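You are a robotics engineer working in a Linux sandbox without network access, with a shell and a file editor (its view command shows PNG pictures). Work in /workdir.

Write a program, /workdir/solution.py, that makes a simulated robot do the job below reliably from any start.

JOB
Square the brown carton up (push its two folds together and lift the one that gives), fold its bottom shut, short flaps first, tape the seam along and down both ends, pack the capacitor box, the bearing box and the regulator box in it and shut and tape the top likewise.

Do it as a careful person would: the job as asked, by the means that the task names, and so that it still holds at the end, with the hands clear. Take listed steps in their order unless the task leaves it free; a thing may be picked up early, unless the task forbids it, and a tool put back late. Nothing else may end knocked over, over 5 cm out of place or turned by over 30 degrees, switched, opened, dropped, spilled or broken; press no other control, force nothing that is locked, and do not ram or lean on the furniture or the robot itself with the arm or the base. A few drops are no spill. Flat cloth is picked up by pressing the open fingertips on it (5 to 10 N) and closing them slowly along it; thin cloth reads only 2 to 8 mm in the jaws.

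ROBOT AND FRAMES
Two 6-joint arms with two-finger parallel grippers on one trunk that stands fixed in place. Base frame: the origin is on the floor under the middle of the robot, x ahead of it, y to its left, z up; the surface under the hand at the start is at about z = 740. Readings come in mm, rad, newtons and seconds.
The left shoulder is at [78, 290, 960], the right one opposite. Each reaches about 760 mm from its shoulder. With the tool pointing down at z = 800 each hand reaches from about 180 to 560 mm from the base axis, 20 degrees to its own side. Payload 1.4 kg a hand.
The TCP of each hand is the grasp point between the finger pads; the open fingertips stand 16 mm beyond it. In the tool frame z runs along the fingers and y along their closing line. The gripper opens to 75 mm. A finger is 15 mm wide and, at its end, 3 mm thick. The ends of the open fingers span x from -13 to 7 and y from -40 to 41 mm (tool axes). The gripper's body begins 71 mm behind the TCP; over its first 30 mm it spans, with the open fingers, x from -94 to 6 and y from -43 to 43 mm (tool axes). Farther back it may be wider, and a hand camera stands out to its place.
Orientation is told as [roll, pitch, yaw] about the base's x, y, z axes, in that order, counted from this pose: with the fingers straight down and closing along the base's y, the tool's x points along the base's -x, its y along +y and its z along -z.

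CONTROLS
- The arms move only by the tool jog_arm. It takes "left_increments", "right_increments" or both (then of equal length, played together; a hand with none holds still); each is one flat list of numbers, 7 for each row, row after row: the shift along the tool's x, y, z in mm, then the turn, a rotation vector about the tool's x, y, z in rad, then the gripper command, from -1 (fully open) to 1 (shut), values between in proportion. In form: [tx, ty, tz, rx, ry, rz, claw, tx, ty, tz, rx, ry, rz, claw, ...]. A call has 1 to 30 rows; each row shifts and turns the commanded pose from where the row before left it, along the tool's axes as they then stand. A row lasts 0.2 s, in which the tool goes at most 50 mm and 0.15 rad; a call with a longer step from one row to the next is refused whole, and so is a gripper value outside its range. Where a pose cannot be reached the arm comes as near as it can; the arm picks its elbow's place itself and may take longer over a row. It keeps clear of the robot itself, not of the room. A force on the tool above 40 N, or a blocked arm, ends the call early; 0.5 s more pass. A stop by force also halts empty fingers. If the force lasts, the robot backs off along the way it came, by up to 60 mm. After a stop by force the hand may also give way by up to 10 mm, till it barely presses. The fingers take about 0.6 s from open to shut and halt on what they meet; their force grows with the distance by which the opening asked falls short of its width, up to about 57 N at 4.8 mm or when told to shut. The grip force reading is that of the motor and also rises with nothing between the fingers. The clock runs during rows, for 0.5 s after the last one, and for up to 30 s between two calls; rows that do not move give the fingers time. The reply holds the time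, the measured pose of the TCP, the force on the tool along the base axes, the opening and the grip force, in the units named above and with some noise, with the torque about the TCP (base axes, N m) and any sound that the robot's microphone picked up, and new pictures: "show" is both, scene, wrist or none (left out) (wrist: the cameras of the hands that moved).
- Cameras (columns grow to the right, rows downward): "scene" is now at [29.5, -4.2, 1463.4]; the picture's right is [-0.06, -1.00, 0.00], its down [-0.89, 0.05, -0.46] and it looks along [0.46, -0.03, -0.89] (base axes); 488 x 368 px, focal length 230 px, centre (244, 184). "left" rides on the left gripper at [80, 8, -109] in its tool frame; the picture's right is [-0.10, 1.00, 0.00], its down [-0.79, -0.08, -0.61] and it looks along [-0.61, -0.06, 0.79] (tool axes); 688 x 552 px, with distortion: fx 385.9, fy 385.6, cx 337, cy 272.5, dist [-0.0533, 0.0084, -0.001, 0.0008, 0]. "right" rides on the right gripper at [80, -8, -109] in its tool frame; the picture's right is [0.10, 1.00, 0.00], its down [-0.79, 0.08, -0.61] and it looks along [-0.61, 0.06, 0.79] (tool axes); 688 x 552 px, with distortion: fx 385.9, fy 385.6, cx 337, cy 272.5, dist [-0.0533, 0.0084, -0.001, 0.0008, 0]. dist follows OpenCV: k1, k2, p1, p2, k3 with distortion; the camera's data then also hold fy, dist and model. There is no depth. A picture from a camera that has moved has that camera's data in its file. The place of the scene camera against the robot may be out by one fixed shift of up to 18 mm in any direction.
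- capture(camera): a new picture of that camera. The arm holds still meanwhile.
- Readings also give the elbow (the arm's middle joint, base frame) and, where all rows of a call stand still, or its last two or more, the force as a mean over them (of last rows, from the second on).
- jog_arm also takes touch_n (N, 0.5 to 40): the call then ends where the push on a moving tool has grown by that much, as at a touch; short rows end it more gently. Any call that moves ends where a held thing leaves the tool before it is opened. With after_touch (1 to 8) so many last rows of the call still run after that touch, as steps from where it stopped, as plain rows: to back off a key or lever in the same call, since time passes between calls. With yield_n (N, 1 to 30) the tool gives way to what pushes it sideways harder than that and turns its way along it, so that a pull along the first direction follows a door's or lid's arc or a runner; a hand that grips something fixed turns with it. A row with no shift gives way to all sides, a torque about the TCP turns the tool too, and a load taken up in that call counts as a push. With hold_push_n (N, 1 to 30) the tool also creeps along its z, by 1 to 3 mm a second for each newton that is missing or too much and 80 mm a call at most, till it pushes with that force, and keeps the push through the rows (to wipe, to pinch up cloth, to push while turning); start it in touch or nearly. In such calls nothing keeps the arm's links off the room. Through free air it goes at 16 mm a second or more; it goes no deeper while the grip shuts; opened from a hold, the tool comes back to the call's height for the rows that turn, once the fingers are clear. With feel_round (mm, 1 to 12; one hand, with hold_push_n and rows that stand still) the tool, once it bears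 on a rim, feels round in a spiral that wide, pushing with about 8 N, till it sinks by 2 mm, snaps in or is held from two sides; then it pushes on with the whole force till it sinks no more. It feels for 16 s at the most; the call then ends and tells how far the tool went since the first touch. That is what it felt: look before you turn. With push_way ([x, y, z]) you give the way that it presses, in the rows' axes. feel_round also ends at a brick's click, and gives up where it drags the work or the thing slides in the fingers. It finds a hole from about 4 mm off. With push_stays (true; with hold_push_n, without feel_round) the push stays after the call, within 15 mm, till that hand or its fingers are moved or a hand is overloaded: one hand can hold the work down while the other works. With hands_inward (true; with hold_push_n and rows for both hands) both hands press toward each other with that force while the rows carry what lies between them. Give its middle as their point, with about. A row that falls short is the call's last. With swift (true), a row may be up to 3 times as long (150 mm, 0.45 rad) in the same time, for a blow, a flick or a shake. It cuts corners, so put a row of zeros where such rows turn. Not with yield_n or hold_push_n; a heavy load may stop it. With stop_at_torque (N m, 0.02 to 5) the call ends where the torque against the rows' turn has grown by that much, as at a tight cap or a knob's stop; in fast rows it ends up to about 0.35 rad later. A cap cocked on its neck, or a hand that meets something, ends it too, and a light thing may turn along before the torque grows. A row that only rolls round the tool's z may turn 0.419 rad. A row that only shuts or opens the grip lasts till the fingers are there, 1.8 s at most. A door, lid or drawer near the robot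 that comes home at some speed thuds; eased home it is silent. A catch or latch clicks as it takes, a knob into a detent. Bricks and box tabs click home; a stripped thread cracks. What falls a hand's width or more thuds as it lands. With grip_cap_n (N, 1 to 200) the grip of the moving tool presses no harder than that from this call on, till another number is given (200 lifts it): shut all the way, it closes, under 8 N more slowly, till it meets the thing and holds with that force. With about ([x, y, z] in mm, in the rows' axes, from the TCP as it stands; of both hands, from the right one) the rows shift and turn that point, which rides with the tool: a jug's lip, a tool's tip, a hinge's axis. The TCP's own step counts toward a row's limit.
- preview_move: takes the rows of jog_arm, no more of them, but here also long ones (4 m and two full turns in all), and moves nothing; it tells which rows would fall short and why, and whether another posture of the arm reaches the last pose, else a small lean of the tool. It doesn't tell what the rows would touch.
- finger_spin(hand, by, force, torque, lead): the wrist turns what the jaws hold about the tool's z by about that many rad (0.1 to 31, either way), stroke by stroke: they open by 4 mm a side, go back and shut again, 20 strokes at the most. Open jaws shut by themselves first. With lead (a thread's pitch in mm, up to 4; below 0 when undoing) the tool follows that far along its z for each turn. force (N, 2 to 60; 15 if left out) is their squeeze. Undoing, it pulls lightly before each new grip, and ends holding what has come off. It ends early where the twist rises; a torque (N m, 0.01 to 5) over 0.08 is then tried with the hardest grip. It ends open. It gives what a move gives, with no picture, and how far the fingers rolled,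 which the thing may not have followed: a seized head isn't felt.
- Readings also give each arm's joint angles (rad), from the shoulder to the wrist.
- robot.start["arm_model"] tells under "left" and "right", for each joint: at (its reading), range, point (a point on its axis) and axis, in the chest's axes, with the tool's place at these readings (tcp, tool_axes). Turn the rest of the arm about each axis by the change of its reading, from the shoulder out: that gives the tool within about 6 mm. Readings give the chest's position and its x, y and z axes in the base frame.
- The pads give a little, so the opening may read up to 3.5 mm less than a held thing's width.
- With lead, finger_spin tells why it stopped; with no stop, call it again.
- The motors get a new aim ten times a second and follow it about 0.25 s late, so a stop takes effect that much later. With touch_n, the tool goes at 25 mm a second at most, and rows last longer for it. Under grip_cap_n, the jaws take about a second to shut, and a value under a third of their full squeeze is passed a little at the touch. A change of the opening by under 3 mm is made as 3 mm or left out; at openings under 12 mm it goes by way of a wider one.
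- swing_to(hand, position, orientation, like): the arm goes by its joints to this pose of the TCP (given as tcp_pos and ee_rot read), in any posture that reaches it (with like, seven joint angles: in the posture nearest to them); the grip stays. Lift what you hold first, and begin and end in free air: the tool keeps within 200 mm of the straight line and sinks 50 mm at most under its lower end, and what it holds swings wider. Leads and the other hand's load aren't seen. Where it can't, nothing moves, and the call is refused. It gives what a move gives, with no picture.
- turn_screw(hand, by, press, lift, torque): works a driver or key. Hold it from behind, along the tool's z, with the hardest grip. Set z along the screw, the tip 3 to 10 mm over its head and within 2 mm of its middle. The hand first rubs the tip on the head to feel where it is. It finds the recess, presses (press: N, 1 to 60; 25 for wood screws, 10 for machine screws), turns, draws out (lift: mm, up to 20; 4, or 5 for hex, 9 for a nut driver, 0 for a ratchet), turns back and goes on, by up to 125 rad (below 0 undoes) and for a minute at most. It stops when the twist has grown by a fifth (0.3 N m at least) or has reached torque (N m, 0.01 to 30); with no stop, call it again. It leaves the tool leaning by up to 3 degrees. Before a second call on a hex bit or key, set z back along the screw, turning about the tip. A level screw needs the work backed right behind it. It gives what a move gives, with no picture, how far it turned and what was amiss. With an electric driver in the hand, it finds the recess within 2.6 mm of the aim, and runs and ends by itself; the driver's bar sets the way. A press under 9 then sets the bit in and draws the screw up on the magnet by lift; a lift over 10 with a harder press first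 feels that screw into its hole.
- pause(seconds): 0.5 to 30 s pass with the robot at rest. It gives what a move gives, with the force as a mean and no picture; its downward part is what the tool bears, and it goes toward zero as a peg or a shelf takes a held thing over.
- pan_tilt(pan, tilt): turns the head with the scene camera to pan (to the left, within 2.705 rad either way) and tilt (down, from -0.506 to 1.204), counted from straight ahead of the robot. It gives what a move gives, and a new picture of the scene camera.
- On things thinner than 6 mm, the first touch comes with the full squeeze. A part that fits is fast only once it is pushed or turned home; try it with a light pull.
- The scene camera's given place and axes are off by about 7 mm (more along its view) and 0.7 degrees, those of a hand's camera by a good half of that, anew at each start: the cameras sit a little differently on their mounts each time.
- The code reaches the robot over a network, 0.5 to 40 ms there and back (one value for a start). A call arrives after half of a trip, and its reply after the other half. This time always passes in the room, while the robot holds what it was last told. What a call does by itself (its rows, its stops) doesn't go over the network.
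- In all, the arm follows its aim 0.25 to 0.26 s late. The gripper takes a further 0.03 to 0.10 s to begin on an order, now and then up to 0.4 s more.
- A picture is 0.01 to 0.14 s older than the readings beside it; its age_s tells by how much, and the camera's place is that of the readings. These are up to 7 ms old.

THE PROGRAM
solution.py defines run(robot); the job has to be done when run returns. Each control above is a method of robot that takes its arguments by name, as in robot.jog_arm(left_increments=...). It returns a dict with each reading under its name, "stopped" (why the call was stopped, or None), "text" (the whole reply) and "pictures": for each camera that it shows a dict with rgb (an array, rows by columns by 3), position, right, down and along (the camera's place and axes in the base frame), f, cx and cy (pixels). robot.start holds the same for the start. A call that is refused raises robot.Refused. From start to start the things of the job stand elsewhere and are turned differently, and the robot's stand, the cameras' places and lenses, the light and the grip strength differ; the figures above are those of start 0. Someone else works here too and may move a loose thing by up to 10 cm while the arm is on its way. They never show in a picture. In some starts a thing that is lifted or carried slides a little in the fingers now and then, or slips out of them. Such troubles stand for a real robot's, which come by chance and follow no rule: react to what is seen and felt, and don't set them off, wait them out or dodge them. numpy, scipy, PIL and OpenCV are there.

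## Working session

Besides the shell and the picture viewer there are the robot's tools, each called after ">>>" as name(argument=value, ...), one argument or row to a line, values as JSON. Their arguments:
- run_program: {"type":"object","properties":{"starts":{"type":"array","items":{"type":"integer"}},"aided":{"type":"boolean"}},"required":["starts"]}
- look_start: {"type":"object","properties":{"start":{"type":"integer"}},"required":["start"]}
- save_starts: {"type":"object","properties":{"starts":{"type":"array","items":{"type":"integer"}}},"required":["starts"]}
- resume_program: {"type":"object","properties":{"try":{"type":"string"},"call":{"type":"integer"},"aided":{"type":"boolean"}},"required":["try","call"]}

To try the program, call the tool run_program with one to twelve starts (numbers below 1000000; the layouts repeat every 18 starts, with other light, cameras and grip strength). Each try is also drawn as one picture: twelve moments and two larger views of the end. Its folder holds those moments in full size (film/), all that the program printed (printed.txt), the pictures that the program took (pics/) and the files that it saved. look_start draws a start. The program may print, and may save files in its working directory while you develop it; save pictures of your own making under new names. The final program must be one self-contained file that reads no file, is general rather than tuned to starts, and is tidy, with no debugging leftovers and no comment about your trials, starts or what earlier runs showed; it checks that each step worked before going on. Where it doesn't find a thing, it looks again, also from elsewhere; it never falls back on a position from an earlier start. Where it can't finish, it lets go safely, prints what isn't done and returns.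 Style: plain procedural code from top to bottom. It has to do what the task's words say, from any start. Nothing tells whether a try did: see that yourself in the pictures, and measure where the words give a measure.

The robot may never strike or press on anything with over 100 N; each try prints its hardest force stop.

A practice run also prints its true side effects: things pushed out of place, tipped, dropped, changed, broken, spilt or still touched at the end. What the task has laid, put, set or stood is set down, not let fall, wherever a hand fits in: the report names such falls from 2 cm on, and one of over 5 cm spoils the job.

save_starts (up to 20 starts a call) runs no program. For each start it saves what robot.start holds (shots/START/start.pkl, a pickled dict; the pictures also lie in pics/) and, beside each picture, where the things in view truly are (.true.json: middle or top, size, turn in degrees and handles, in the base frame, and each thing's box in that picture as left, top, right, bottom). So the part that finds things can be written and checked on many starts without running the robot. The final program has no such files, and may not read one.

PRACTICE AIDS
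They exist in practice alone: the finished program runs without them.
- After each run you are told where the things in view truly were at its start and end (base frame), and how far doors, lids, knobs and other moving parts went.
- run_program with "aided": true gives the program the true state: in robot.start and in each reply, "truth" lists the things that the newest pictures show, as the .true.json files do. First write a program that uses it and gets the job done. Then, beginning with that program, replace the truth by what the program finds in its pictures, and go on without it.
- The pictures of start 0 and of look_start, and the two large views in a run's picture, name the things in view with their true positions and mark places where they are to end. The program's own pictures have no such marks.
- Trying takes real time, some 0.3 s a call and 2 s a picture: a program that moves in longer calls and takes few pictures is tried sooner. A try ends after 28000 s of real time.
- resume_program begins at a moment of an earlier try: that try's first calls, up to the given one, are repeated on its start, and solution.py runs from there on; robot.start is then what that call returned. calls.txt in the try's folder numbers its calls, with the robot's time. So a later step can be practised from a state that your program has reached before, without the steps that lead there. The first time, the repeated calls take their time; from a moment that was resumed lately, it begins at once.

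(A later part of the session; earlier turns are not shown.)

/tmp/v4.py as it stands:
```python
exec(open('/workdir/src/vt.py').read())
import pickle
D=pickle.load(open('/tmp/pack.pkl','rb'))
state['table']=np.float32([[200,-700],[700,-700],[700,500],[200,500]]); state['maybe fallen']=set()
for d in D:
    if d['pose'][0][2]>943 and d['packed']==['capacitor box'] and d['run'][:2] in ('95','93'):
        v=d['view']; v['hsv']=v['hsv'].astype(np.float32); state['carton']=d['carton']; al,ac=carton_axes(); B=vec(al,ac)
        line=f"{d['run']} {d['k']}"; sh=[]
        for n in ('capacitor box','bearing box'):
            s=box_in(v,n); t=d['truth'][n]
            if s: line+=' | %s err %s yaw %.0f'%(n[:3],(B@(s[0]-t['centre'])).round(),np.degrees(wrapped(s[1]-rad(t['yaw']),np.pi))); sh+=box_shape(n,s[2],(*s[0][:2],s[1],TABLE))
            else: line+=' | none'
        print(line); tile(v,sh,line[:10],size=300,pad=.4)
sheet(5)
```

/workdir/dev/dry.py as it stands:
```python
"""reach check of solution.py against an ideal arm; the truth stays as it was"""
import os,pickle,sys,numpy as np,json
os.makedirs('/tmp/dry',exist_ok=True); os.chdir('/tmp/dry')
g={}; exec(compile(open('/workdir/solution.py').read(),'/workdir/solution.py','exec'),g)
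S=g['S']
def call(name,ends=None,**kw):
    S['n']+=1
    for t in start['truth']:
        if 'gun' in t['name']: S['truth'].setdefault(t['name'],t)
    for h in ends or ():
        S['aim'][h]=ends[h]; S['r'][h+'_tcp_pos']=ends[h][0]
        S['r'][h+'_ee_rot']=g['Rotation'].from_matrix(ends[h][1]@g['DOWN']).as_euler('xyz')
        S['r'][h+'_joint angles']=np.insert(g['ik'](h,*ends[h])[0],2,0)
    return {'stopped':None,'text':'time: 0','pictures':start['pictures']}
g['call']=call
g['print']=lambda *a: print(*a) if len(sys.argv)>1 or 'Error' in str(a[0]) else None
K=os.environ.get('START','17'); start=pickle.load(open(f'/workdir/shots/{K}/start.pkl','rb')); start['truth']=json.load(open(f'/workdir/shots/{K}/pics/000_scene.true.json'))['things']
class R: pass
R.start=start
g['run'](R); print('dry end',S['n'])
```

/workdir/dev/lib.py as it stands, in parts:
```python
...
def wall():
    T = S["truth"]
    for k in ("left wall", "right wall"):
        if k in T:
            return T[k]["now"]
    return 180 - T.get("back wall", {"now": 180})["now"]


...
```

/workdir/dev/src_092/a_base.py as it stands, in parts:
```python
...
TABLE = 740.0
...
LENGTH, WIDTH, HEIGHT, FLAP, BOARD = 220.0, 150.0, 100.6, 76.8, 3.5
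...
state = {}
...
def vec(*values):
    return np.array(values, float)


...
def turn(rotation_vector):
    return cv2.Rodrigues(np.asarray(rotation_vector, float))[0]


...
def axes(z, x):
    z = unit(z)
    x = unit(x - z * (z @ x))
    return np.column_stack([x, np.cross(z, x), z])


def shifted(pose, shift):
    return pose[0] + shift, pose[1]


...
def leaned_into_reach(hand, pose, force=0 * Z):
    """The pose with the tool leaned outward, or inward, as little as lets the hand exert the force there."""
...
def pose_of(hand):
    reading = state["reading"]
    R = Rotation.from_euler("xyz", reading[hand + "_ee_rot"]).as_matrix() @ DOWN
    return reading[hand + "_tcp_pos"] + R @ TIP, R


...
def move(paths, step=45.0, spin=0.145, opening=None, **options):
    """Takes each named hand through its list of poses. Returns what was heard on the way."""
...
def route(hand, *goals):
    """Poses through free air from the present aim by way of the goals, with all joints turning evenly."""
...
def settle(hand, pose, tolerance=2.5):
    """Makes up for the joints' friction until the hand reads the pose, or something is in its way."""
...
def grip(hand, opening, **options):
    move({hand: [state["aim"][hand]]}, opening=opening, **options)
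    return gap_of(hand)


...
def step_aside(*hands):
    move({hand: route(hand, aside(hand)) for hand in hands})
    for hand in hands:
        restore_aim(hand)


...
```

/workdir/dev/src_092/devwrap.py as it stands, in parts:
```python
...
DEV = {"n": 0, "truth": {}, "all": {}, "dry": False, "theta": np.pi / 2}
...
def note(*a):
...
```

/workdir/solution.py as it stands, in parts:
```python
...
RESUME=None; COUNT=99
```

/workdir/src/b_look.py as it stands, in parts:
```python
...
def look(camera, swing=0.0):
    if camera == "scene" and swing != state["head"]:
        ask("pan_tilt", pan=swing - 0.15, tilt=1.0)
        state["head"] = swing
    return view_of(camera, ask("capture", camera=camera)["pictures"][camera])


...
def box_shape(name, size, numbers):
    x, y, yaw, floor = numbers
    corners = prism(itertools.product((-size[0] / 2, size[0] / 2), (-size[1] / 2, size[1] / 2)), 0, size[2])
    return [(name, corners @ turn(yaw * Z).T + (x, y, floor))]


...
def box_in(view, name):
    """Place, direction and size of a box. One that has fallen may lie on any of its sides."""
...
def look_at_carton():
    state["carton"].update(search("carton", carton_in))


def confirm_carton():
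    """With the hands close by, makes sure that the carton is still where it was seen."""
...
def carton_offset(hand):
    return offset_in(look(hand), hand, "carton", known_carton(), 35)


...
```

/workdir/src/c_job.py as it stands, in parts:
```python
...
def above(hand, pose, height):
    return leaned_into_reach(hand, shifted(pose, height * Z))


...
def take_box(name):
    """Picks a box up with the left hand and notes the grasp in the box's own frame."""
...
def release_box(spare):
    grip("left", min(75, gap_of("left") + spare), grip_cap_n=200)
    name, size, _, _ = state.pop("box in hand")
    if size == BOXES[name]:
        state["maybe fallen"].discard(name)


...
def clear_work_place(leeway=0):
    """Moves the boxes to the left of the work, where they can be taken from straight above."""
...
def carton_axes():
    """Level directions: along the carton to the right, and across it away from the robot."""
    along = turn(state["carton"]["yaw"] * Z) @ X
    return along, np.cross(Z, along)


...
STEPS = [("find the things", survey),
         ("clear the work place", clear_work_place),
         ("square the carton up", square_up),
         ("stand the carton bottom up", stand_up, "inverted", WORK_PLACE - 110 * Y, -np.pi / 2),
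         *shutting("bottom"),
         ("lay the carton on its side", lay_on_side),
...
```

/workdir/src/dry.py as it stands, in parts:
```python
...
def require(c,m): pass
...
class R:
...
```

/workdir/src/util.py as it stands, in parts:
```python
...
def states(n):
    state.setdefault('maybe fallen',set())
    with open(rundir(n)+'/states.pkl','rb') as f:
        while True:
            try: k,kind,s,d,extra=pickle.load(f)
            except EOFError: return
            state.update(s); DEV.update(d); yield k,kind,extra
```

View /workdir/pics/s.png

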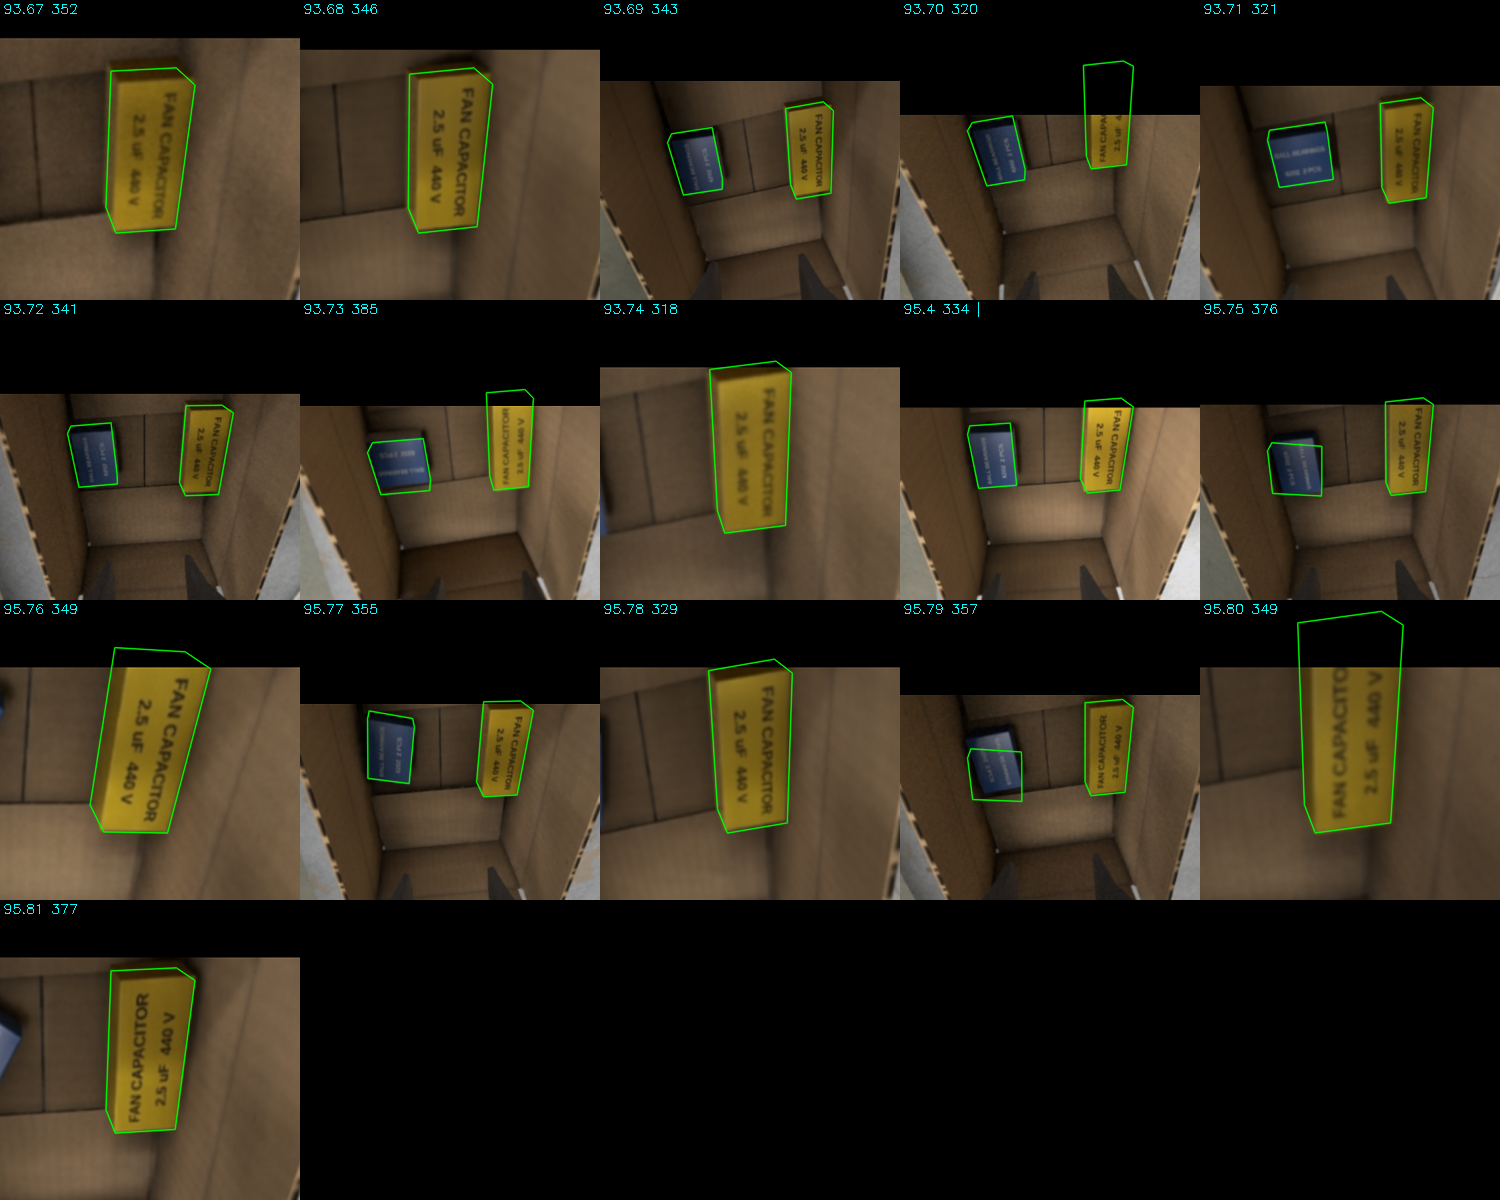

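```bash
cd /workdir; sed -i "s|state\['carton'\]=d\['carton'\];|v['hsv']=cv2.cvtColor(cv2.cvtColor(v['hsv'],cv2.COLOR_HSV2RGB)/np.float32(eval(sys.argv[1])),cv2.COLOR_RGB2HSV); state['carton']=d['carton'];|" /tmp/v4.py; python3 /tmp/v4.py 1.08,1,0.86 | grep -c none;  python3 /tmp/v4.py 1.1,1,0.82
```

```text
0
93.67 352 | cap err [18. -2.] yaw 0 | bea err [17. -6.] yaw 1
93.68 346 | cap err [14. -2.] yaw 5 | bea err [21. -6.] yaw 4
93.69 343 | cap err [19. -0.] yaw 3 | bea err [23. -5.] yaw 4
93.70 320 | cap err [-18.  -1.] yaw 2 | bea err [-13.  -3.] yaw 3
93.71 321 | cap err [23. 11.] yaw -2 | bea err [19.  7.] yaw -2
93.72 341 | cap err [16. 12.] yaw -5 | bea err [ 8. 11.] yaw -3
93.73 385 | cap err [ -3. -15.] yaw -0 | bea err [  7. -18.] yaw -0
93.74 318 | cap err [-4. -7.] yaw 1 | bea err [  1. -12.] yaw 3
95.4 334 | cap err [23. 18.] yaw -4 | bea err [11. 11.] yaw -2
95.75 376 | cap err [0. 5.] yaw -1 | bea err [-5.  2.] yaw -2
95.76 349 | cap err [24. 22.] yaw -3 | bea err [16. 20.] yaw -2
95.77 355 | cap err [23. 12.] yaw -4 | bea err [15. 10.] yaw -3
95.78 329 | cap err [11. -3.] yaw 5 | bea err [17. -5.] yaw 4
95.79 357 | cap err [10.  2.] yaw -1 | bea err [9. 0.] yaw -1
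95.80 349 | cap err [-21.   3.] yaw 0 | bea err [-18.  -1.] yaw 1
95.81 377 | cap err [12.  6.] yaw -3 | bea err [10.  5.] yaw -2
```

View /workdir/pics/s.png

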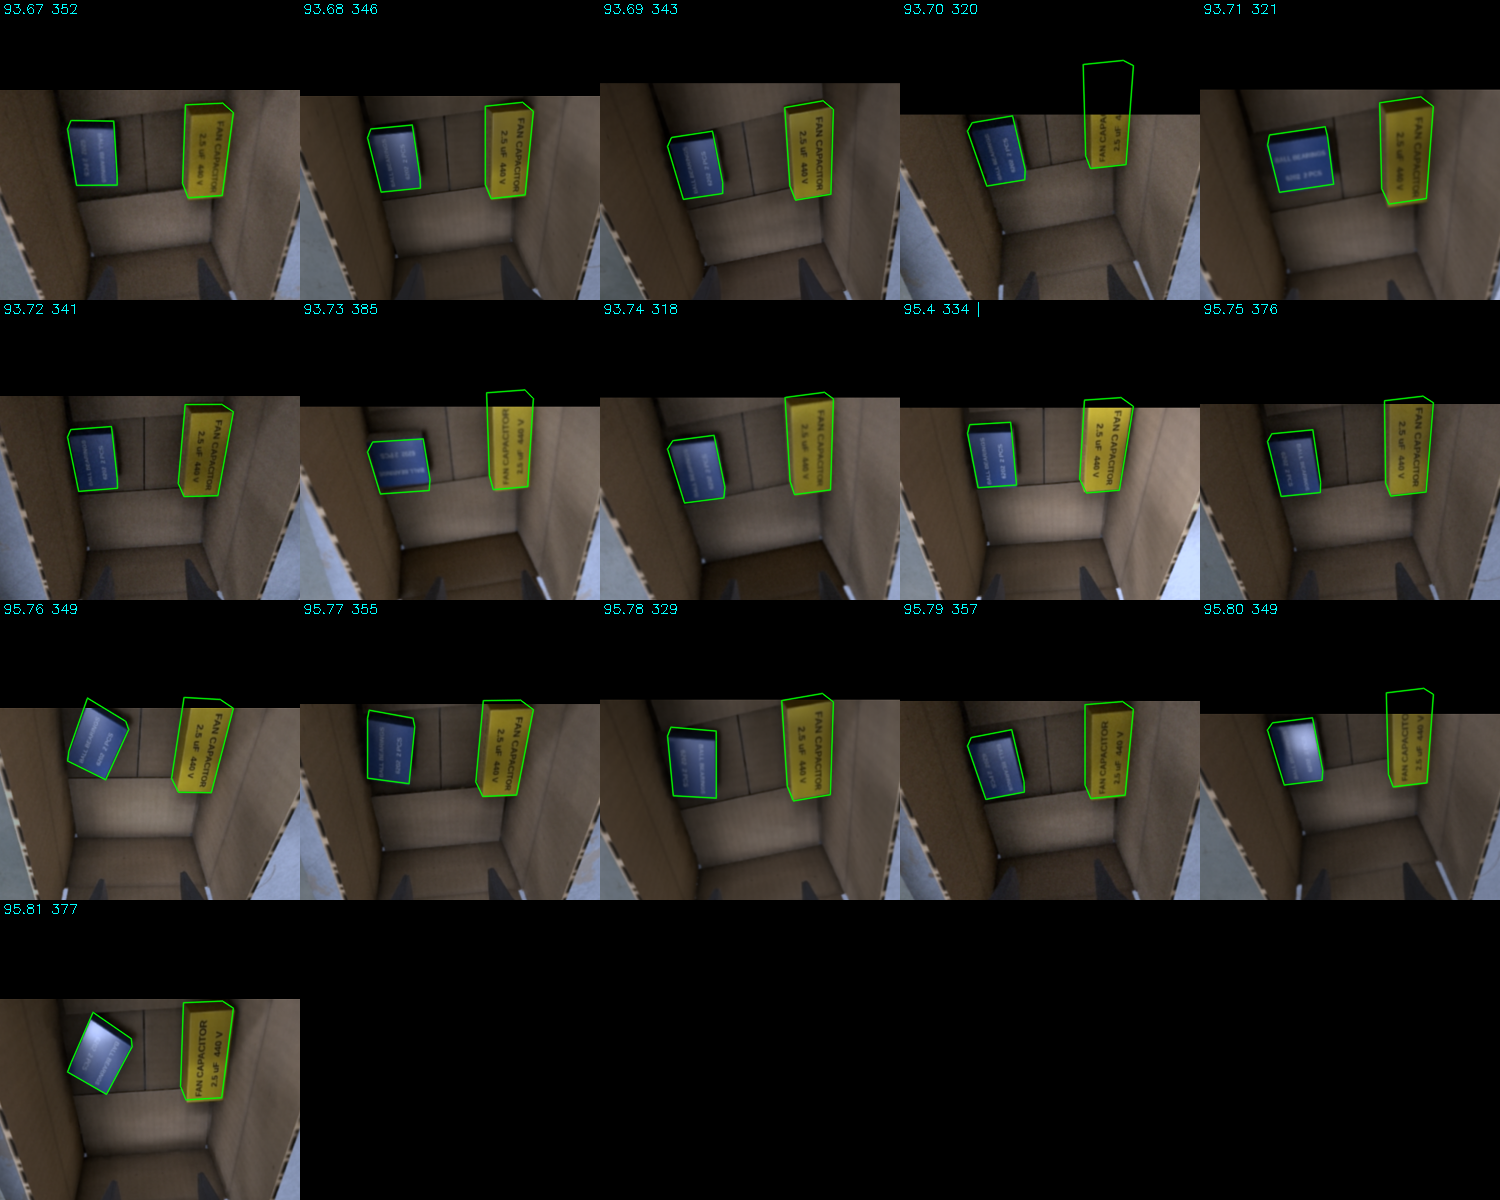

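```bash
cd /workdir; cp -r src dev/src_095; cd src; ./sub b_look.py <<'E'
        view["evidence"][colour] = (match - (1 - match) * against).astype(np.float32)
===>

        # What is seen nearly level may stand beyond the table, and counts less.
        rays = (np.dstack(np.indices(match.shape)[::-1]) - view["centre"]) / view["f"]
        trust = np.where(rays @ view["axes"][2, :2] + view["axes"][2, 2] > -0.35, 0.3, 1)
        view["evidence"][colour] = (match * trust - (1 - match) * against).astype(np.float32)
=====
def locate_gun():
===>
def sight_packed(names):
    """The corners of boxes, along and across the carton, as the left hand sees them from inside it."""
    view, outlines = look("left"), {}
    view["hsv"] = cv2.cvtColor(view["rgb"] / LIGHT_IN_CARTON, cv2.COLOR_RGB2HSV)
    for name in names:
        seen = box_in(view, name)
        require(seen and np.linalg.norm(seen[0] - state["carton"]["at"]) < 100, f"the {name} is not in the carton")
        (_, corners), = box_shape(name, seen[2], (*seen[0][:2], seen[1], TABLE))
        outlines[name] = (corners - state["carton"]["at"]) @ turn(state["carton"]["yaw"] * Z)
    return outlines


def locate_gun():
E
./sub a_base.py <<'E'
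BOX_GRIP = 10
===>
PACKING_SIDE = {"capacitor box": 1, "bearing box": -1, "regulator box": 0}
BOX_GRIP = 10
=====
"regulator box": (137, 35, 0.2)}
===>
"regulator box": (137, 35, 0.2)}
LIGHT_IN_CARTON = np.float32((1.09, 1, 0.84))
E
./sub c_job.py <<'E'
    spot += shift - shift @ along * along
===>
    spot += shift - shift @ along * along + state.pop("seam correction", 0) * across
=====
    require(abs(vec(across, Z) @ (pose_of("left")[0] - carton["at"] - spot)).max() < 15, "the long flaps did not shut")
===>

    # A finger that misses its flap wedges the hand farther to the side on which it was off.
    error = vec(across, Z) @ (pose_of("left")[0] - carton["at"] - spot)
    if abs(error).max() > 15:
        state["seam correction"] = np.clip(-error[0] / 2, -8, 8)
        raise RuntimeError("the long flaps did not shut")
=====
def in_carton(aside, height):
...
# ---------------------------------------------------------------- the job
===>
def in_carton(aside, height, lengthwise=9):
    """The left hand upright in the open carton, with its fingers closing across it."""
    along, across = carton_axes()
    tip = state["carton"]["at"] + lengthwise * along + aside * across + (2 * BOARD + height) * Z
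    return leaned_into_reach("left", (tip, axes(-Z, -along)))


def enter_carton(level):
    over = in_carton(0, level + 200)
    move({"left": route("left", above("left", shifted(over, -175 * carton_axes()[0]), 5), over)})
    confirm_carton()
    move({"left": [in_carton(0, level + 165)]})
    state["carton"]["at"] = state["carton"]["at"] + carton_offset("left")[0] * (1, 1, 0)
    move({"left": [in_carton(0, level + 130), in_carton(0, level + 90)]}, step=20)


def leave_carton():
    move({"left": [in_carton(0, height) for height in (75, 130, 215)]}, step=25)
    step_aside("left")


def lower_hand(aside, level, lengthwise=9):
    """Lowers the left fingertips to a level over the carton's floor, and tells whether they got there."""
    start = in_carton(aside, level + 48, lengthwise)
    move({"left": [shifted(state["aim"]["left"], (start[0] - state["aim"]["left"][0]) * Z), start]}, step=20)
    settle("left", start)
    move({"left": [shifted(state["aim"]["left"], -50 * Z)]}, step=9)
    note("down", pose_of("left")[0] - in_carton(aside, level, lengthwise)[0])
    return pose_of("left")[0][2] < start[0][2] - 32


def push_to_wall(side, edge, lengthwise):
    """Goes down beside a box's inner edge and opens the fingers, so that it slides up to its wall."""
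    lower_hand(side * (edge - 14), 0, lengthwise)
    for opening, aside in ((20, -8), (38, 0), (52, 3)):
        move({"left": [in_carton(side * max(aside, edge - 14), 8, lengthwise)]}, step=4, opening=opening)
    note("spread")
    grip("left", 0)


def make_room(width):
    """Pushes the packed boxes to their walls till so wide a strip of the floor is free. Returns its middle."""
    enter_carton(15)
    for name in 2 * state["packed"][::-1] + [None]:
        move({"left": [in_carton(0, 70)]}, step=20, opening=0)
        outlines, edges = sight_packed(state["packed"]), {-1: WIDTH / 2}
        edges.update({PACKING_SIDE[box]: min(PACKING_SIDE[box] * corners[:, 1]) for box, corners in outlines.items()})
        note("room", np.round(list(edges.values())), [corners[:, 0].mean().round() for corners in outlines.values()])
        if sum(edges.values()) > width or not name:
            break

        # The fingers widen to one side, so they bear on the box's middle when their tips are off it.
        push_to_wall(PACKING_SIDE[name], edges[PACKING_SIDE[name]], np.clip(outlines[name][:, 0].mean() - 15, -8, 12))
    leave_carton()
    return (edges[1] - edges[-1]) / 2


def pack_box(name):
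    """Sets a box down on the carton's floor: toward the far or the near wall, or between the others."""
    look_at_carton()
    clear_work_place(10)
    side, middle = PACKING_SIDE[name], 0
    if state["packed"]:
        middle = make_room(100 if side else 64)
        look_at_carton()
    take_box(name)
    level = state["box in hand"][2][2]
    enter_carton(level)
    places = side * vec(15, 22) if side else middle + vec(0, 6, -6, 12, -12)
    require(any(lower_hand(aside, level) for aside in places), f"the {name} finds no room in the carton")
    release_box(18 if side else 9)
    move({"left": [shifted(state["aim"]["left"], 40 * Z), in_carton(0, 90)]}, step=15)
    sight_packed([name])
    state["packed"].append(name)
    leave_carton()


# ---------------------------------------------------------------- the job
=====
         ("pack the capacitor box", pack_box, "capacitor box", 1),
         ("pack the bearing box", pack_box, "bearing box", -1),
         ("pack the regulator box", pack_box, "regulator box", 0),
===>
         *((f"pack the {name}", pack_box, name) for name in PACKING_SIDE),
=====
    """Tries a step up to three times, and lets go before each new try."""
    for left in reversed(range(3)):
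===>
    """Tries a step up to four times, and lets go before each new try."""
    for left in reversed(range(4)):
E
cat mk; grep -n "sight_\|box_in\|patches\|def " dry.py | cut -c1-200; ../l 095.81 | grep "== pack"; ../l 095.76 | grep "== pack"; ../l 095.80 | grep "== pack"
```

```text
#!/bin/bash
# ./mk [count] [run call] ; LOOK=b_look.py for vision
cd /workdir/src
R=None; n=${2/./_start}; [[ $n == *start* ]] || n="${n}_*"; [ -n "$2" ] && R="('$(basename $(ls -d ../runs/$n | tail -1))',$3)"
(cat a_base.py ${LOOK:-b_look.py} c_job.py devwrap.py $EXTRA; echo "RESUME=$R; COUNT=${1:-99}") > ../solution.py
[ -z "$NODRY" ] && python3 dry.py $V
6:def look(*a): return {'place':vec(30,0,1463)}
7:def calibrate_head_camera(v): pass
8:def find_table(v): state['table']=np.float32([[(260,-700)],[(710,-700)],[(710,340)],[(260,340)]])
9:def carton_in(v,*s,**k): return dict(skew=np.pi/2)
10:def look_at_carton(*s):
18:def confirm_carton(): pass
19:def box_in(v,n,*a): return state['boxes'].get(n)
20:def locate_boxes():
22:def locate_gun(): state.setdefault('gun',(vec(450,-600,769),turn(rad(8)*Z)))
23:def gun_offset(): return 0*Z
25:def shift_gun(p,y): _shift(p,y); state['gun']=p,turn(y*Z)
26:def displacement(*a): return 0*Z,np.eye(3),1
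27:def tape_shown(): return 1
28:def feel_far_wall(): return 0
29:def sight_roller(): pass
30:def patches(*a): return []
34:def low(k,v,info=''):
37:def require(c,m): pass
40:    def __sub__(s,o): return 0.
41:def gap_of(h): return Any(45.)
44:    def jog_arm(s,**kw):
74:    def capture(s,**kw): return dict(stopped=None,text='',pictures=start['pictures'])
 315 == pack the capacitor box t=495 real=471 | w=87 [355 -7 792] yaw -89
 347 == pack the bearing box t=532 real=496 | w=87 [357 -8 793] yaw -88 cap [-4 -28 -53] 1/3
 378 == pack the regulator box t=569 real=527 | w=87 [360 4 792] yaw -92 cap [-3 -28 -55] 3/3 bea [-1 -34 42] -32/0
 265 == pack the capacitor box t=419 real=430 | w=87 [364 -10 792] yaw -81
 319 == pack the bearing box t=480 real=469 | w=87 [377 -11 793] yaw -78 cap [-4 -28 -43] 0/90
 350 == pack the regulator box t=516 real=493 | w=87 [378 1 792] yaw -84 cap [-3 -29 -57] -0/90 bea [-3 -34 42] -26/0
 287 == pack the capacitor box t=452 real=447 | w=87 [356 -14 792] yaw -82
 317 == pack the bearing box t=488 real=470 | w=87 [357 -32 792] yaw -79 cap [16 -28 -48] -4/4
 350 == pack the regulator box t=525 real=496 | w=87 [358 -32 792] yaw -79 cap [14 -28 -56] 0/4 bea [12 -33 51] -1/4
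```

```bash
cd /workdir/src; ./sub c_job.py <<'E'
    for opening, aside in ((20, -8), (38, 0), (52, 3)):
        move({"left": [in_carton(side * max(aside, edge - 14), 8, lengthwise)]}, step=4, opening=opening)
===>
    for opening, aside in ((20, -8), (38, 0), (56, 3)):
        move({"left": [in_carton(side * aside, 8, lengthwise)]}, step=4, opening=opening)
=====
    return (edges[1] - edges[-1]) / 2
===>
    return state["carton"]["at"] + (edges[1] - edges[-1]) / 2 * carton_axes()[1]
=====
    side, middle = PACKING_SIDE[name], 0
...
    move({"left": [shifted(state["aim"]["left"], 40 * Z), in_carton(0, 90)]}, step=15)
===>
    carton, side = state["carton"], PACKING_SIDE[name]
    place = make_room(100 if side else 64) if state["packed"] else carton["at"] + 15 * side * carton_axes()[1]
    look_at_carton()
    take_box(name)
    level = state["box in hand"][2][2]
    enter_carton(level)
    aside = np.clip((place - carton["at"]) @ carton_axes()[1], -20, 20)
    require(any(lower_hand(aside + shift, level) for shift in (0, 6, -6, 12, -12)), f"the {name} finds no room in the carton")
    release_box(18 if side else 9)
    move({"left": [shifted(state["aim"]["left"], 40 * Z), in_carton(0, 90)]}, step=15)
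E
sed -i 's/^def patches(\*a): return \[\]/def sight_packed(n): return {k:vec((0,20,0),(0,-20,0)) for k in n}/' dry.py; python3 - <<'E'
import re
s=open('/workdir/src/c_job.py').read()
E
grep -n "COUNT\|RESUME" devwrap.py | cut -c1-220; ./mk 3 095.81 315 | tail -12
```

```text
169:    if RESUME:
170:        with open(f"/workdir/runs/{RESUME[0]}/states.pkl", "rb") as f:
173:                if kind == "step" and n == RESUME[1]:
179:        for i in range(first, min(len(STEPS), first + COUNT) + 1):
185:            if i < min(len(STEPS), first + COUNT):
dry end 411 calls 143 s 
```

>>> resume_program(
  try="095_start81",
  call=315,
  aided=true,
)

```text
start 81: the program ran to its end; ended at 628 s after 109 calls; force stops 0; side effects: none; picture: runs/096_start81/film.png
truly, at the start (base frame, mm): brown carton middle [476.0, -199.0, 742.0], turned -76.0 degrees; capacitor box middle [268.0, -6.0, 758.0], turned -163.0 degrees; brown carton inside top [433.0, -210.0, 818.0], turned -76.0 degrees; bearing box middle [277.0, -84.0, 754.0], turned -130.0 degrees; regulator box middle [531.0, 12.0, 762.0], turned -88.0 degrees; brown carton front bottom flap middle [390.0, -221.0, 742.0], turned to 0.0 degrees (shut 90.0, open 0.0); brown carton left bottom flap middle [385.0, -186.0, 748.0], turned to 0.0 degrees (shut 90.0, open 0.0); brown carton back bottom flap middle [428.0, -366.0, 751.0], turned to 0.0 degrees (shut 90.0, open 0.0); brown carton left wall middle [467.0, -165.0, 748.0], turned to 2.0 degrees (shut 90.0, open 0.0); brown carton back wall middle [514.0, -344.0, 751.0], turned to 178.0 degrees (shut 90.0, open 0.0); brown carton left top flap middle [550.0, -143.0, 748.0], turned to 0.0 degrees (shut 90.0, open 0.0); brown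 carton front top flap middle [562.0, -177.0, 742.0], turned to 0.0 degrees (shut 90.0, open 0.0); brown carton back top flap middle [600.0, -322.0, 751.0], turned to 0.0 degrees (shut 90.0, open 0.0)
truly, at the end (base frame, mm): brown carton middle [451.0, -3.0, 792.0], turned -91.0 degrees; capacitor box middle [431.0, -4.0, 764.0], turned 91.0 degrees; brown carton inside top [375.0, -2.0, 748.0], turned -91.0 degrees; bearing box middle [321.0, -10.0, 758.0], turned -86.0 degrees; regulator box middle [376.0, -4.0, 768.0], turned -89.0 degrees; red tape gun middle [374.0, -548.0, 769.0], turned 29.0 degrees; brown carton left top flap middle [376.0, 106.0, 877.0], turned to 1.1 degrees (shut 90.0, open 0.0); brown carton left wall middle [375.0, 107.0, 792.0], turned to 87.4 degrees (shut 90.0, open 0.0); brown carton back top flap middle [298.0, -8.0, 881.0], turned to 0.7 degrees (shut 90.0, open 0.0); brown carton left bottom flap middle [377.0, 69.0, 746.0], turned to 89.9 degrees (shut 90.0, open 0.0); brown carton front top flap middle [450.0, -3.0, 881.0], turned to 1.4 degrees (shut 90.0, open 0.0)
truly, parts that move: brown carton front bottom flap turns from 90 (shut) to 0 (open) degrees: 0 at the start, -7.1 to 90.3 on the way, 90.2 at the end; brown carton left bottom flap turns from 90 (shut) to 0 (open) degrees: 0 at the start, 0 to 172 on the way, 89.9 at the end; brown carton back bottom flap turns from 90 (shut) to 0 (open) degrees: 0 at the start, -3.6 to 90.3 on the way, 90.2 at the end; brown carton left wall turns from 90 (shut) to 0 (open) degrees: 2 at the start, 2 to 135 on the way, 87.4 at the end; brown carton back wall turns from 90 (shut) to 0 (open) degrees: 178 at the start, 45 to 178 on the way, 92.6 at the end; brown carton left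 top flap turns from 90 (shut) to 0 (open) degrees: 0 at the start, 0 to 1.2 on the way, 1.1 at the end; brown carton front top flap turns from 90 (shut) to 0 (open) degrees: 0 at the start, -5.4 to 9 on the way, 1.4 at the end; brown carton back top flap turns from 90 (shut) to 0 (open) degrees: 0 at the start, -0.1 to 5.5 on the way, 0.7 at the end
```

```bash
cd /workdir; ./l | cut -c1-190
```

```text
#### 096_start81
 315 == pack the capacitor box t=495 real=0 | w=87 [355 -7 792] yaw -89
 325 held capacitor box [-1 2 0]
 330 offset carton left [4 -1 1] [-1 0 -1] 0.72 [356 -7]
 334 down [4 -4.3 3.2] | w=87 [356 -7 792] yaw -89 cap [1 -27 -17] 3/0
 339 == pack the bearing box t=523 real=21 | w=87 [355 -7 792] yaw -89 cap [1 -28 -18] 3/3
 347 offset carton left [3 -1 1] [-1 -1 -1] 0.86 [355 -7]
 350 room [75 -1] [np.float64(9.0)] | w=87 [355 -7 792] yaw -89 cap [0 -28 -18] 3/3
 353 down [6.5 -8.2 14.2] | w=87 [356 -7 792] yaw -89 cap [0 -28 -17] 3/3
 356 spread | w=87 [358 -7 792] yaw -88 cap [-2 -28 -56] 2/3
 359 room [75 39] [np.float64(9.0)] | w=87 [358 -7 792] yaw -88 cap [-2 -28 -56] 2/3
 367 held bearing box [0 1 0]
 372 offset carton left [4 -1 1] [-1 -0 -1] 0.66 [358 -7]
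 377 down [4 -6.7 13.4] | w=87 [358 -7 792] yaw -88 cap [-2 -28 -56] 2/3 bea [3 -20 13] 2/1
 382 == pack the regulator box t=576 real=54 | w=87 [358 -7 792] yaw -88 cap [-2 -28 -56] 2/3 bea [4 -34 12] 2/0
 390 offset carton left [4 -1 1] [-1 -1 -1] 0.81 [358 -7]
 393 room [-9 37] [np.float64(7.0), np.float64(11.0)] | w=87 [358 -7 792] yaw -88 cap [-2 -28 -56] 2/3 bea [3 -34 13] 2/0
 ## 396 ['the left forearm leant on something, up to 4 N']
 396 down [8.6 -9.3 16.6] | w=87 [359 -7 792] yaw -88 cap [-2 -28 -56] 2/3 bea [3 -34 12] 2/0
 ## 397 ['the left forearm leant on something, up to 8 N']
 399 spread | w=87 [374 -5 792] yaw -91 cap [-2 -28 -57] 2/3 bea [5 -34 53] 5/0
 402 room [20 52] [np.float64(9.0), np.float64(9.0)] | w=87 [374 -5 792] yaw -91 cap [-2 -28 -57] 2/3 bea [5 -34 53] 5/0
 410 held regulator box [1 1 1]
 415 offset carton left [3 -2 -0] [-1 -1 -1] 0.45 [374 -5]
 419 down [0.7 -0 1.4] | w=87 [374 -5 792] yaw -91 cap [-2 -28 -57] 2/3 reg [-1 -23 -3] 2/1 bea [5 -34 53] 5/0
 424 == fold the short flaps of the top t=628 real=88 | w=87 [374 -5 792] yaw -91 cap [-2 -28 -57] 2/3 reg [-1 -24 -2] 2/3 bea [6 -34 53] 5/0
```

```bash
cd /workdir/src; ./sub c_job.py <<'E'
def in_carton(aside, height, lengthwise=9):
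...
def enter_carton(level):
===>
def in_carton(aside, height, lengthwise=0):
    """The left hand in the open carton, with its fingers closing across it and its wrist leaning off the flaps."""
    along, across = carton_axes()
    tip = state["carton"]["at"] + lengthwise * along + aside * across + (2 * BOARD + height) * Z
    return leaned_into_reach("left", (tip, axes(max(lengthwise, 0) * along + max(aside, 0) * across - 180 * Z, -along)))


def enter_carton(level):
=====
def lower_hand(aside, level, lengthwise=9):
===>
def lower_hand(aside, level, lengthwise):
=====
lower_hand(aside + shift, level) for
===>
lower_hand(aside + shift, level, 10) for
=====
[corners[:, 0].mean().round() for corners in outlines.values()])
===>
np.round([corners[:, 0].mean() for corners in outlines.values()]))
E
sed -i 's/def in_carton(aside, height, lengthwise=0):/def in_carton(aside, height, lengthwise=5):/' c_job.py; sed -n 160,189p devwrap.py
```

```text
    if a and a[0] == "gun held" and T:
        g = true_gun(); more = [(g[1].T @ (pose_of("right")[0] - g[0]) - GUN_GRASP[0]).round()]
    log(" ", DEV["n"], *[round(x, 2) if isinstance(x, float) else x for x in a], *more)


def run(robot):
    begin(robot)
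    take_truth(robot.start)
    first = 0
    if RESUME:
        with open(f"/workdir/runs/{RESUME[0]}/states.pkl", "rb") as f:
            while True:
                n, kind, s, d, extra = pickle.load(f)
                if kind == "step" and n == RESUME[1]:
                    state.update(s); DEV.update(d, dry=DEV["dry"])
                    first = [st[0] for st in STEPS].index(extra)
                    break
    t0 = time.time()
    try:
        for i in range(first, min(len(STEPS), first + COUNT) + 1):
            name = STEPS[i][0] if i < len(STEPS) else "end"
            DEV["step"] = name
            if not DEV["dry"]:
                dump("step", name)
            note("==", name, "t=%.0f real=%.0f" % (state["reading"]["time"], time.time() - t0))
            if i < min(len(STEPS), first + COUNT):
                attempt(*STEPS[i][1:])
    except Exception:
        log(" < ".join(f"{f.name}:{f.lineno}" for f in traceback.extract_tb(sys.exc_info()[2])[:0:-1]), repr(sys.exc_info()[1]))
        note("failed")
```

```bash
cd /workdir/src; ./sub devwrap.py <<'E'
        with open(f"/workdir/runs/{RESUME[0]}/states.pkl", "rb") as f:
...
    t0 = time.time()
===>
        found = []
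        for folder, call in RESUME:
            with open(f"/workdir/runs/{folder}/states.pkl", "rb") as f:
                while True:
                    n, kind, s, d, extra = pickle.load(f)
                    if kind == "step" and n == call:
                        found.append((abs(s["reading"]["time"] - robot.start["time"]), s, d, extra))
                        break
        _, s, d, extra = min(found, key=lambda x: x[0])
        state.update(s); DEV.update(d, dry=DEV["dry"])
        first = [st[0] for st in STEPS].index(extra)
    t0 = time.time()
E
cat > mk <<'E'
#!/bin/bash
# ./mk [count] [run call]...
cd /workdir/src
C=${1:-99}; shift; R=""
while [ -n "$1" ]; do n=${1/./_start}; R="$R('$n',$2),"; shift 2; done
(cat a_base.py b_look.py c_job.py devwrap.py $EXTRA; echo "RESUME=[$R]; COUNT=$C") > ../solution.py
[ -z "$NODRY" ] && python3 dry.py $V
E
./mk 3 095.81 315 095.76 265 095.80 287 095.71 257 095.65 196 | tail
```

```text
press_flaps:1339 < tape_seam:1476 < attempt:1630 RuntimeError('the long flaps did not shut')
tape the bottom/inv {'reach': (0, 205, 'right[-0.6  0.8  0.3  1.1  0.5 -0.8]')}
dry end 248 calls 83 s 
```

>>> resume_program(
  try="095_start76",
  call=265,
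  aided=true,
)

```text
start 76: the program ran to its end; ended at 571 s after 130 calls; force stops 0; side effects: none; picture: runs/097_start76/film.png
truly, at the start (base frame, mm): brown carton middle [440.0, -175.0, 742.0], turned -90.0 degrees; capacitor box middle [302.0, -25.0, 758.0], turned -4.0 degrees; brown carton inside top [395.0, -175.0, 818.0], turned -90.0 degrees; bearing box middle [430.0, 42.0, 754.0], turned 141.0 degrees; regulator box middle [361.0, 126.0, 762.0], turned -96.0 degrees; brown carton left bottom flap middle [355.0, -140.0, 748.0], turned to 0.0 degrees (shut 90.0, open 0.0); brown carton front bottom flap middle [351.0, -175.0, 742.0], turned to 0.0 degrees (shut 90.0, open 0.0); brown carton left wall middle [440.0, -140.0, 748.0], turned to 2.0 degrees (shut 90.0, open 0.0); brown carton back bottom flap middle [351.0, -325.0, 751.0], turned to 0.0 degrees (shut 90.0, open 0.0); brown carton back wall middle [440.0, -325.0, 751.0], turned to 178.0 degrees (shut 90.0, open 0.0); brown carton left top flap middle [525.0, -140.0, 748.0], turned to 0.0 degrees (shut 90.0, open 0.0); brown carton front top flap middle [529.0, -175.0, 742.0], turned to 0.0 degrees (shut 90.0, open 0.0); brown carton back top flap middle [529.0, -325.0, 751.0], turned to 0.0 degrees (shut 90.0, open 0.0)
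truly, at the end (base frame, mm): brown carton middle [461.0, 12.0, 792.0], turned -79.0 degrees; capacitor box middle [442.0, 6.0, 764.0], turned -79.0 degrees; brown carton inside top [386.0, -3.0, 748.0], turned -79.0 degrees; bearing box middle [336.0, -18.0, 758.0], turned 104.0 degrees; regulator box middle [391.0, -5.0, 766.0], turned -76.0 degrees; brown carton left top flap middle [364.0, 104.0, 877.0], turned to -1.5 degrees (shut 90.0, open 0.0); red tape gun middle [403.0, -534.0, 769.0], turned 31.0 degrees; brown carton left wall middle [364.0, 103.0, 792.0], turned to 87.4 degrees (shut 90.0, open 0.0); brown carton left bottom flap middle [373.0, 66.0, 746.0], turned to 89.9 degrees (shut 90.0, open 0.0); brown carton front top flap middle [460.0, 12.0, 881.0], turned to 1.1 degrees (shut 90.0, open 0.0); brown carton back top flap middle [312.0, -25.0, 881.0], turned to 0.4 degrees (shut 90.0, open 0.0)
truly, parts that move: brown carton left bottom flap turns from 90 (shut) to 0 (open) degrees: 0 at the start, 0 to 172 on the way, 89.9 at the end; brown carton front bottom flap turns from 90 (shut) to 0 (open) degrees: 0 at the start, -4.9 to 90.3 on the way, 90.2 at the end; brown carton left wall turns from 90 (shut) to 0 (open) degrees: 2 at the start, 2 to 135 on the way, 87.4 at the end; brown carton back bottom flap turns from 90 (shut) to 0 (open) degrees: 0 at the start, -4.8 to 90.3 on the way, 90.2 at the end; brown carton back wall turns from 90 (shut) to 0 (open) degrees: 178 at the start, 45 to 178 on the way, 92.6 at the end; brown carton left top flap turns from 90 (shut) to 0 (open) degrees: 0 at the start, -1.5 to 0.5 on the way, -1.5 at the end; brown carton front top flap turns from 90 (shut) to 0 (open) degrees: 0 at the start, -5.1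 to 6 on the way, 1.1 at the end; brown carton back top flap turns from 90 (shut) to 0 (open) degrees: 0 at the start, 0 to 8.6 on the way, 0.4 at the end
```

>>> resume_program(
  try="095_start80",
  call=287,
  aided=true,
)

```text
start 80: the program ran to its end; ended at 623 s after 145 calls; force stops 0; side effects: none; picture: runs/098_start80/film.png
truly, at the start (base frame, mm): brown carton middle [539.0, -193.0, 742.0], turned -103.0 degrees; capacitor box middle [351.0, -29.0, 758.0], turned 142.0 degrees; brown carton inside top [496.0, -183.0, 818.0], turned -103.0 degrees; bearing box middle [372.0, 69.0, 754.0], turned 58.0 degrees; regulator box middle [543.0, 102.0, 762.0], turned -100.0 degrees; brown carton back bottom flap middle [418.0, -319.0, 751.0], turned to 0.0 degrees (shut 90.0, open 0.0); brown carton front bottom flap middle [453.0, -173.0, 742.0], turned to 0.0 degrees (shut 90.0, open 0.0); brown carton left bottom flap middle [464.0, -140.0, 748.0], turned to 0.0 degrees (shut 90.0, open 0.0); brown carton back wall middle [505.0, -339.0, 751.0], turned to 178.0 degrees (shut 90.0, open 0.0); brown carton left wall middle [547.0, -159.0, 748.0], turned to 2.0 degrees (shut 90.0, open 0.0); brown carton back top flap middle [591.0, -360.0, 751.0], turned to 0.0 degrees (shut 90.0, open 0.0); brown carton front top flap middle [626.0, -214.0, 742.0], turned to 0.0 degrees (shut 90.0, open 0.0); brown carton left top flap middle [630.0, -179.0, 748.0], turned to 0.0 degrees (shut 90.0, open 0.0)
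truly, at the end (base frame, mm): brown carton middle [429.0, -7.0, 792.0], turned -84.0 degrees; capacitor box middle [412.0, -38.0, 765.0], turned 96.0 degrees; brown carton inside top [352.0, -15.0, 748.0], turned -84.0 degrees; bearing box middle [300.0, -39.0, 760.0], turned 97.0 degrees; regulator box middle [355.0, -42.0, 769.0], turned 96.0 degrees; red tape gun middle [367.0, -547.0, 769.0], turned 31.0 degrees; brown carton left top flap middle [340.0, 92.0, 877.0], turned to 0.9 degrees (shut 90.0, open 0.0); brown carton left wall middle [340.0, 93.0, 792.0], turned to 87.4 degrees (shut 90.0, open 0.0); brown carton left bottom flap middle [346.0, 55.0, 746.0], turned to 89.9 degrees (shut 90.0, open 0.0); brown carton front top flap middle [428.0, -7.0, 881.0], turned to 0.7 degrees (shut 90.0, open 0.0)
truly, parts that move: brown carton back bottom flap turns from 90 (shut) to 0 (open) degrees: 0 at the start, -2.5 to 90.3 on the way, 90.2 at the end; brown carton front bottom flap turns from 90 (shut) to 0 (open) degrees: 0 at the start, -9.3 to 90.3 on the way, 90.2 at the end; brown carton left bottom flap turns from 90 (shut) to 0 (open) degrees: 0 at the start, 0 to 171.2 on the way, 89.9 at the end; brown carton back wall turns from 90 (shut) to 0 (open) degrees: 178 at the start, 45 to 178 on the way, 92.6 at the end; brown carton left wall turns from 90 (shut) to 0 (open) degrees: 2 at the start, 2 to 135 on the way, 87.4 at the end; brown carton back top flap turns from 90 (shut) to 0 (open) degrees: 0 at the start, -1 to 3.8 on the way, 0.5 at the end; brown carton front top flap turns from 90 (shut) to 0 (open) degrees: 0 at the start, -1.4 to 8.7 on the way, 0.7 at the end; brown carton left top flap turns from 90 (shut) to 0 (open) degrees: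 0 at the start, 0 to 3.7 on the way, 0.9 at the end
```

>>> resume_program(
  try="095_start71",
  call=257,
  aided=true,
)

```text
start 71: the program ran to its end; ended at 587 s after 138 calls; force stops 0; side effects: none; picture: runs/099_start71/film.png
truly, at the start (base frame, mm): brown carton middle [290.0, -25.0, 742.0], turned -90.0 degrees; capacitor box middle [392.0, 158.0, 758.0], turned -68.0 degrees; brown carton inside top [245.0, -25.0, 818.0], turned -90.0 degrees; bearing box middle [414.0, 297.0, 754.0], turned 44.0 degrees; regulator box middle [501.0, 176.0, 762.0], turned 169.0 degrees; brown carton left wall middle [290.0, 10.0, 748.0], turned to 2.0 degrees (shut 90.0, open 0.0); brown carton left bottom flap middle [205.0, 10.0, 748.0], turned to 0.0 degrees (shut 90.0, open 0.0); brown carton front bottom flap middle [201.0, -25.0, 742.0], turned to 0.0 degrees (shut 90.0, open 0.0); brown carton back wall middle [290.0, -175.0, 751.0], turned to 178.0 degrees (shut 90.0, open 0.0); brown carton left top flap middle [375.0, 10.0, 748.0], turned to 0.0 degrees (shut 90.0, open 0.0); brown carton front top flap middle [379.0, -25.0, 742.0], turned to 0.0 degrees (shut 90.0, open 0.0); brown carton back bottom flap middle [201.0, -175.0, 751.0], turned to 0.0 degrees (shut 90.0, open 0.0); brown carton back top flap middle [379.0, -175.0, 751.0], turned to 0.0 degrees (shut 90.0, open 0.0); carton leaflet middle [669.0, -100.0, 873.0], turned -90.0 degrees
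truly, at the end (base frame, mm): brown carton middle [445.0, -4.0, 792.0], turned -89.0 degrees; capacitor box middle [425.0, -4.0, 764.0], turned -89.0 degrees; brown carton inside top [368.0, -6.0, 748.0], turned -89.0 degrees; bearing box middle [317.0, -8.0, 758.0], turned -87.0 degrees; regulator box middle [371.0, 0.0, 768.0], turned 92.0 degrees; red tape gun middle [381.0, -551.0, 769.0], turned 29.0 degrees; brown carton left top flap middle [366.0, 104.0, 877.0], turned to -1.4 degrees (shut 90.0, open 0.0); brown carton left wall middle [366.0, 103.0, 792.0], turned to 87.5 degrees (shut 90.0, open 0.0); brown carton left bottom flap middle [368.0, 65.0, 746.0], turned to 90.0 degrees (shut 90.0, open 0.0); brown carton back top flap middle [292.0, -14.0, 881.0], turned to 0.3 degrees (shut 90.0, open 0.0); brown carton front top flap middle [445.0, -4.0, 881.0], turned to -0.3 degrees (shut 90.0, open 0.0)
truly, parts that move: brown carton left wall turns from 90 (shut) to 0 (open) degrees: 2 at the start, 2 to 133.9 on the way, 87.5 at the end; brown carton left bottom flap turns from 90 (shut) to 0 (open) degrees: 0 at the start, 0 to 172 on the way, 90 at the end; brown carton front bottom flap turns from 90 (shut) to 0 (open) degrees: 0 at the start, -4.8 to 90.4 on the way, 90.3 at the end; brown carton back wall turns from 90 (shut) to 0 (open) degrees: 178 at the start, 46.1 to 178 on the way, 92.5 at the end; brown carton left top flap turns from 90 (shut) to 0 (open) degrees: 0 at the start, -1.5 to 0 on the way, -1.4 at the end; brown carton front top flap turns from 90 (shut) to 0 (open) degrees: 0 at the start, -5.9 to 5.3 on the way, -0.3 at the end; brown carton back bottom flap turns from 90 (shut) to 0 (open) degrees: 0 at the start, -6.6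 to 90.4 on the way, 90.3 at the end; brown carton back top flap turns from 90 (shut) to 0 (open) degrees: 0 at the start, 0 to 7.5 on the way, 0.3 at the end
```

```bash
cd /workdir; cat > /tmp/pk <<'E'
#!/bin/bash
for r in "$@"; do /workdir/l $r | awk '/^####/{printf "\n%s ",substr($2,10)} /== pack/{printf " |%s ",substr($5,1,3); on=1} /== fold the short flaps of the top/{on=0; match($0,/cap .*/); printf " => %s",substr($0,RSTART)} / down \[/{match($0,/down \[[^]]*\]/); s=substr($0,RSTART+6,RLENGTH-7); split(s,a," "); printf "(%d,%d,%d)",a[1],a[2],a[3]} on&&/leant/{printf "*"} on&&/!!/{split($0,c,"|"); printf "%s",c[1]} / room \[/{split($0,c,"|"); sub(/.*room/,"",c[1]); printf "%s",c[1]}'; done; echo
E
chmod +x /tmp/pk; /tmp/pk 097 098 099
```

```text
76  |cap  275 !! the capacitor box was missed (1,-3,6) |bea  [75 -2] [11] (3,-8,18) [75 45] [9] (0,-3,4) |reg  [-13 42] [9 8] (3,-4,17)* [21 53] [9 6] (2,-2,5) => cap [-1 -28 -57] -0/90 reg [-1 -26 -5] 3/0 bea [1 -35 52] 3/0
80  |cap (2,-2,5) |bea  [75 -2] [13] (1,-3,9) [75 33] [13] (1,-2,7) |reg  [-2 34] [10 9] (1,-4,5) [43 36] [13 9]  388 !! what was held slipped out of the fingers  [37 40] [11 8] (0,0,2) => cap [26 -27 -57] -0/5 reg [24 -23 0] -0/4 bea [15 -32 55] 1/5
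71  |cap (2,-3,9) |bea  [75 -0] [9] (7,-13,18) [75 40] [11]  312 !! what was held slipped out of the fingers  [75 37] [12] (3,-6,14) |reg  [-7 38] [13 13] *(7,-13,16)** [25 47] [13 8] (0,-2,6) => cap [-4 -28 -57] -0/3 reg [-9 -24 -3] 1/3 bea [-2 -35 51] 2/0
```

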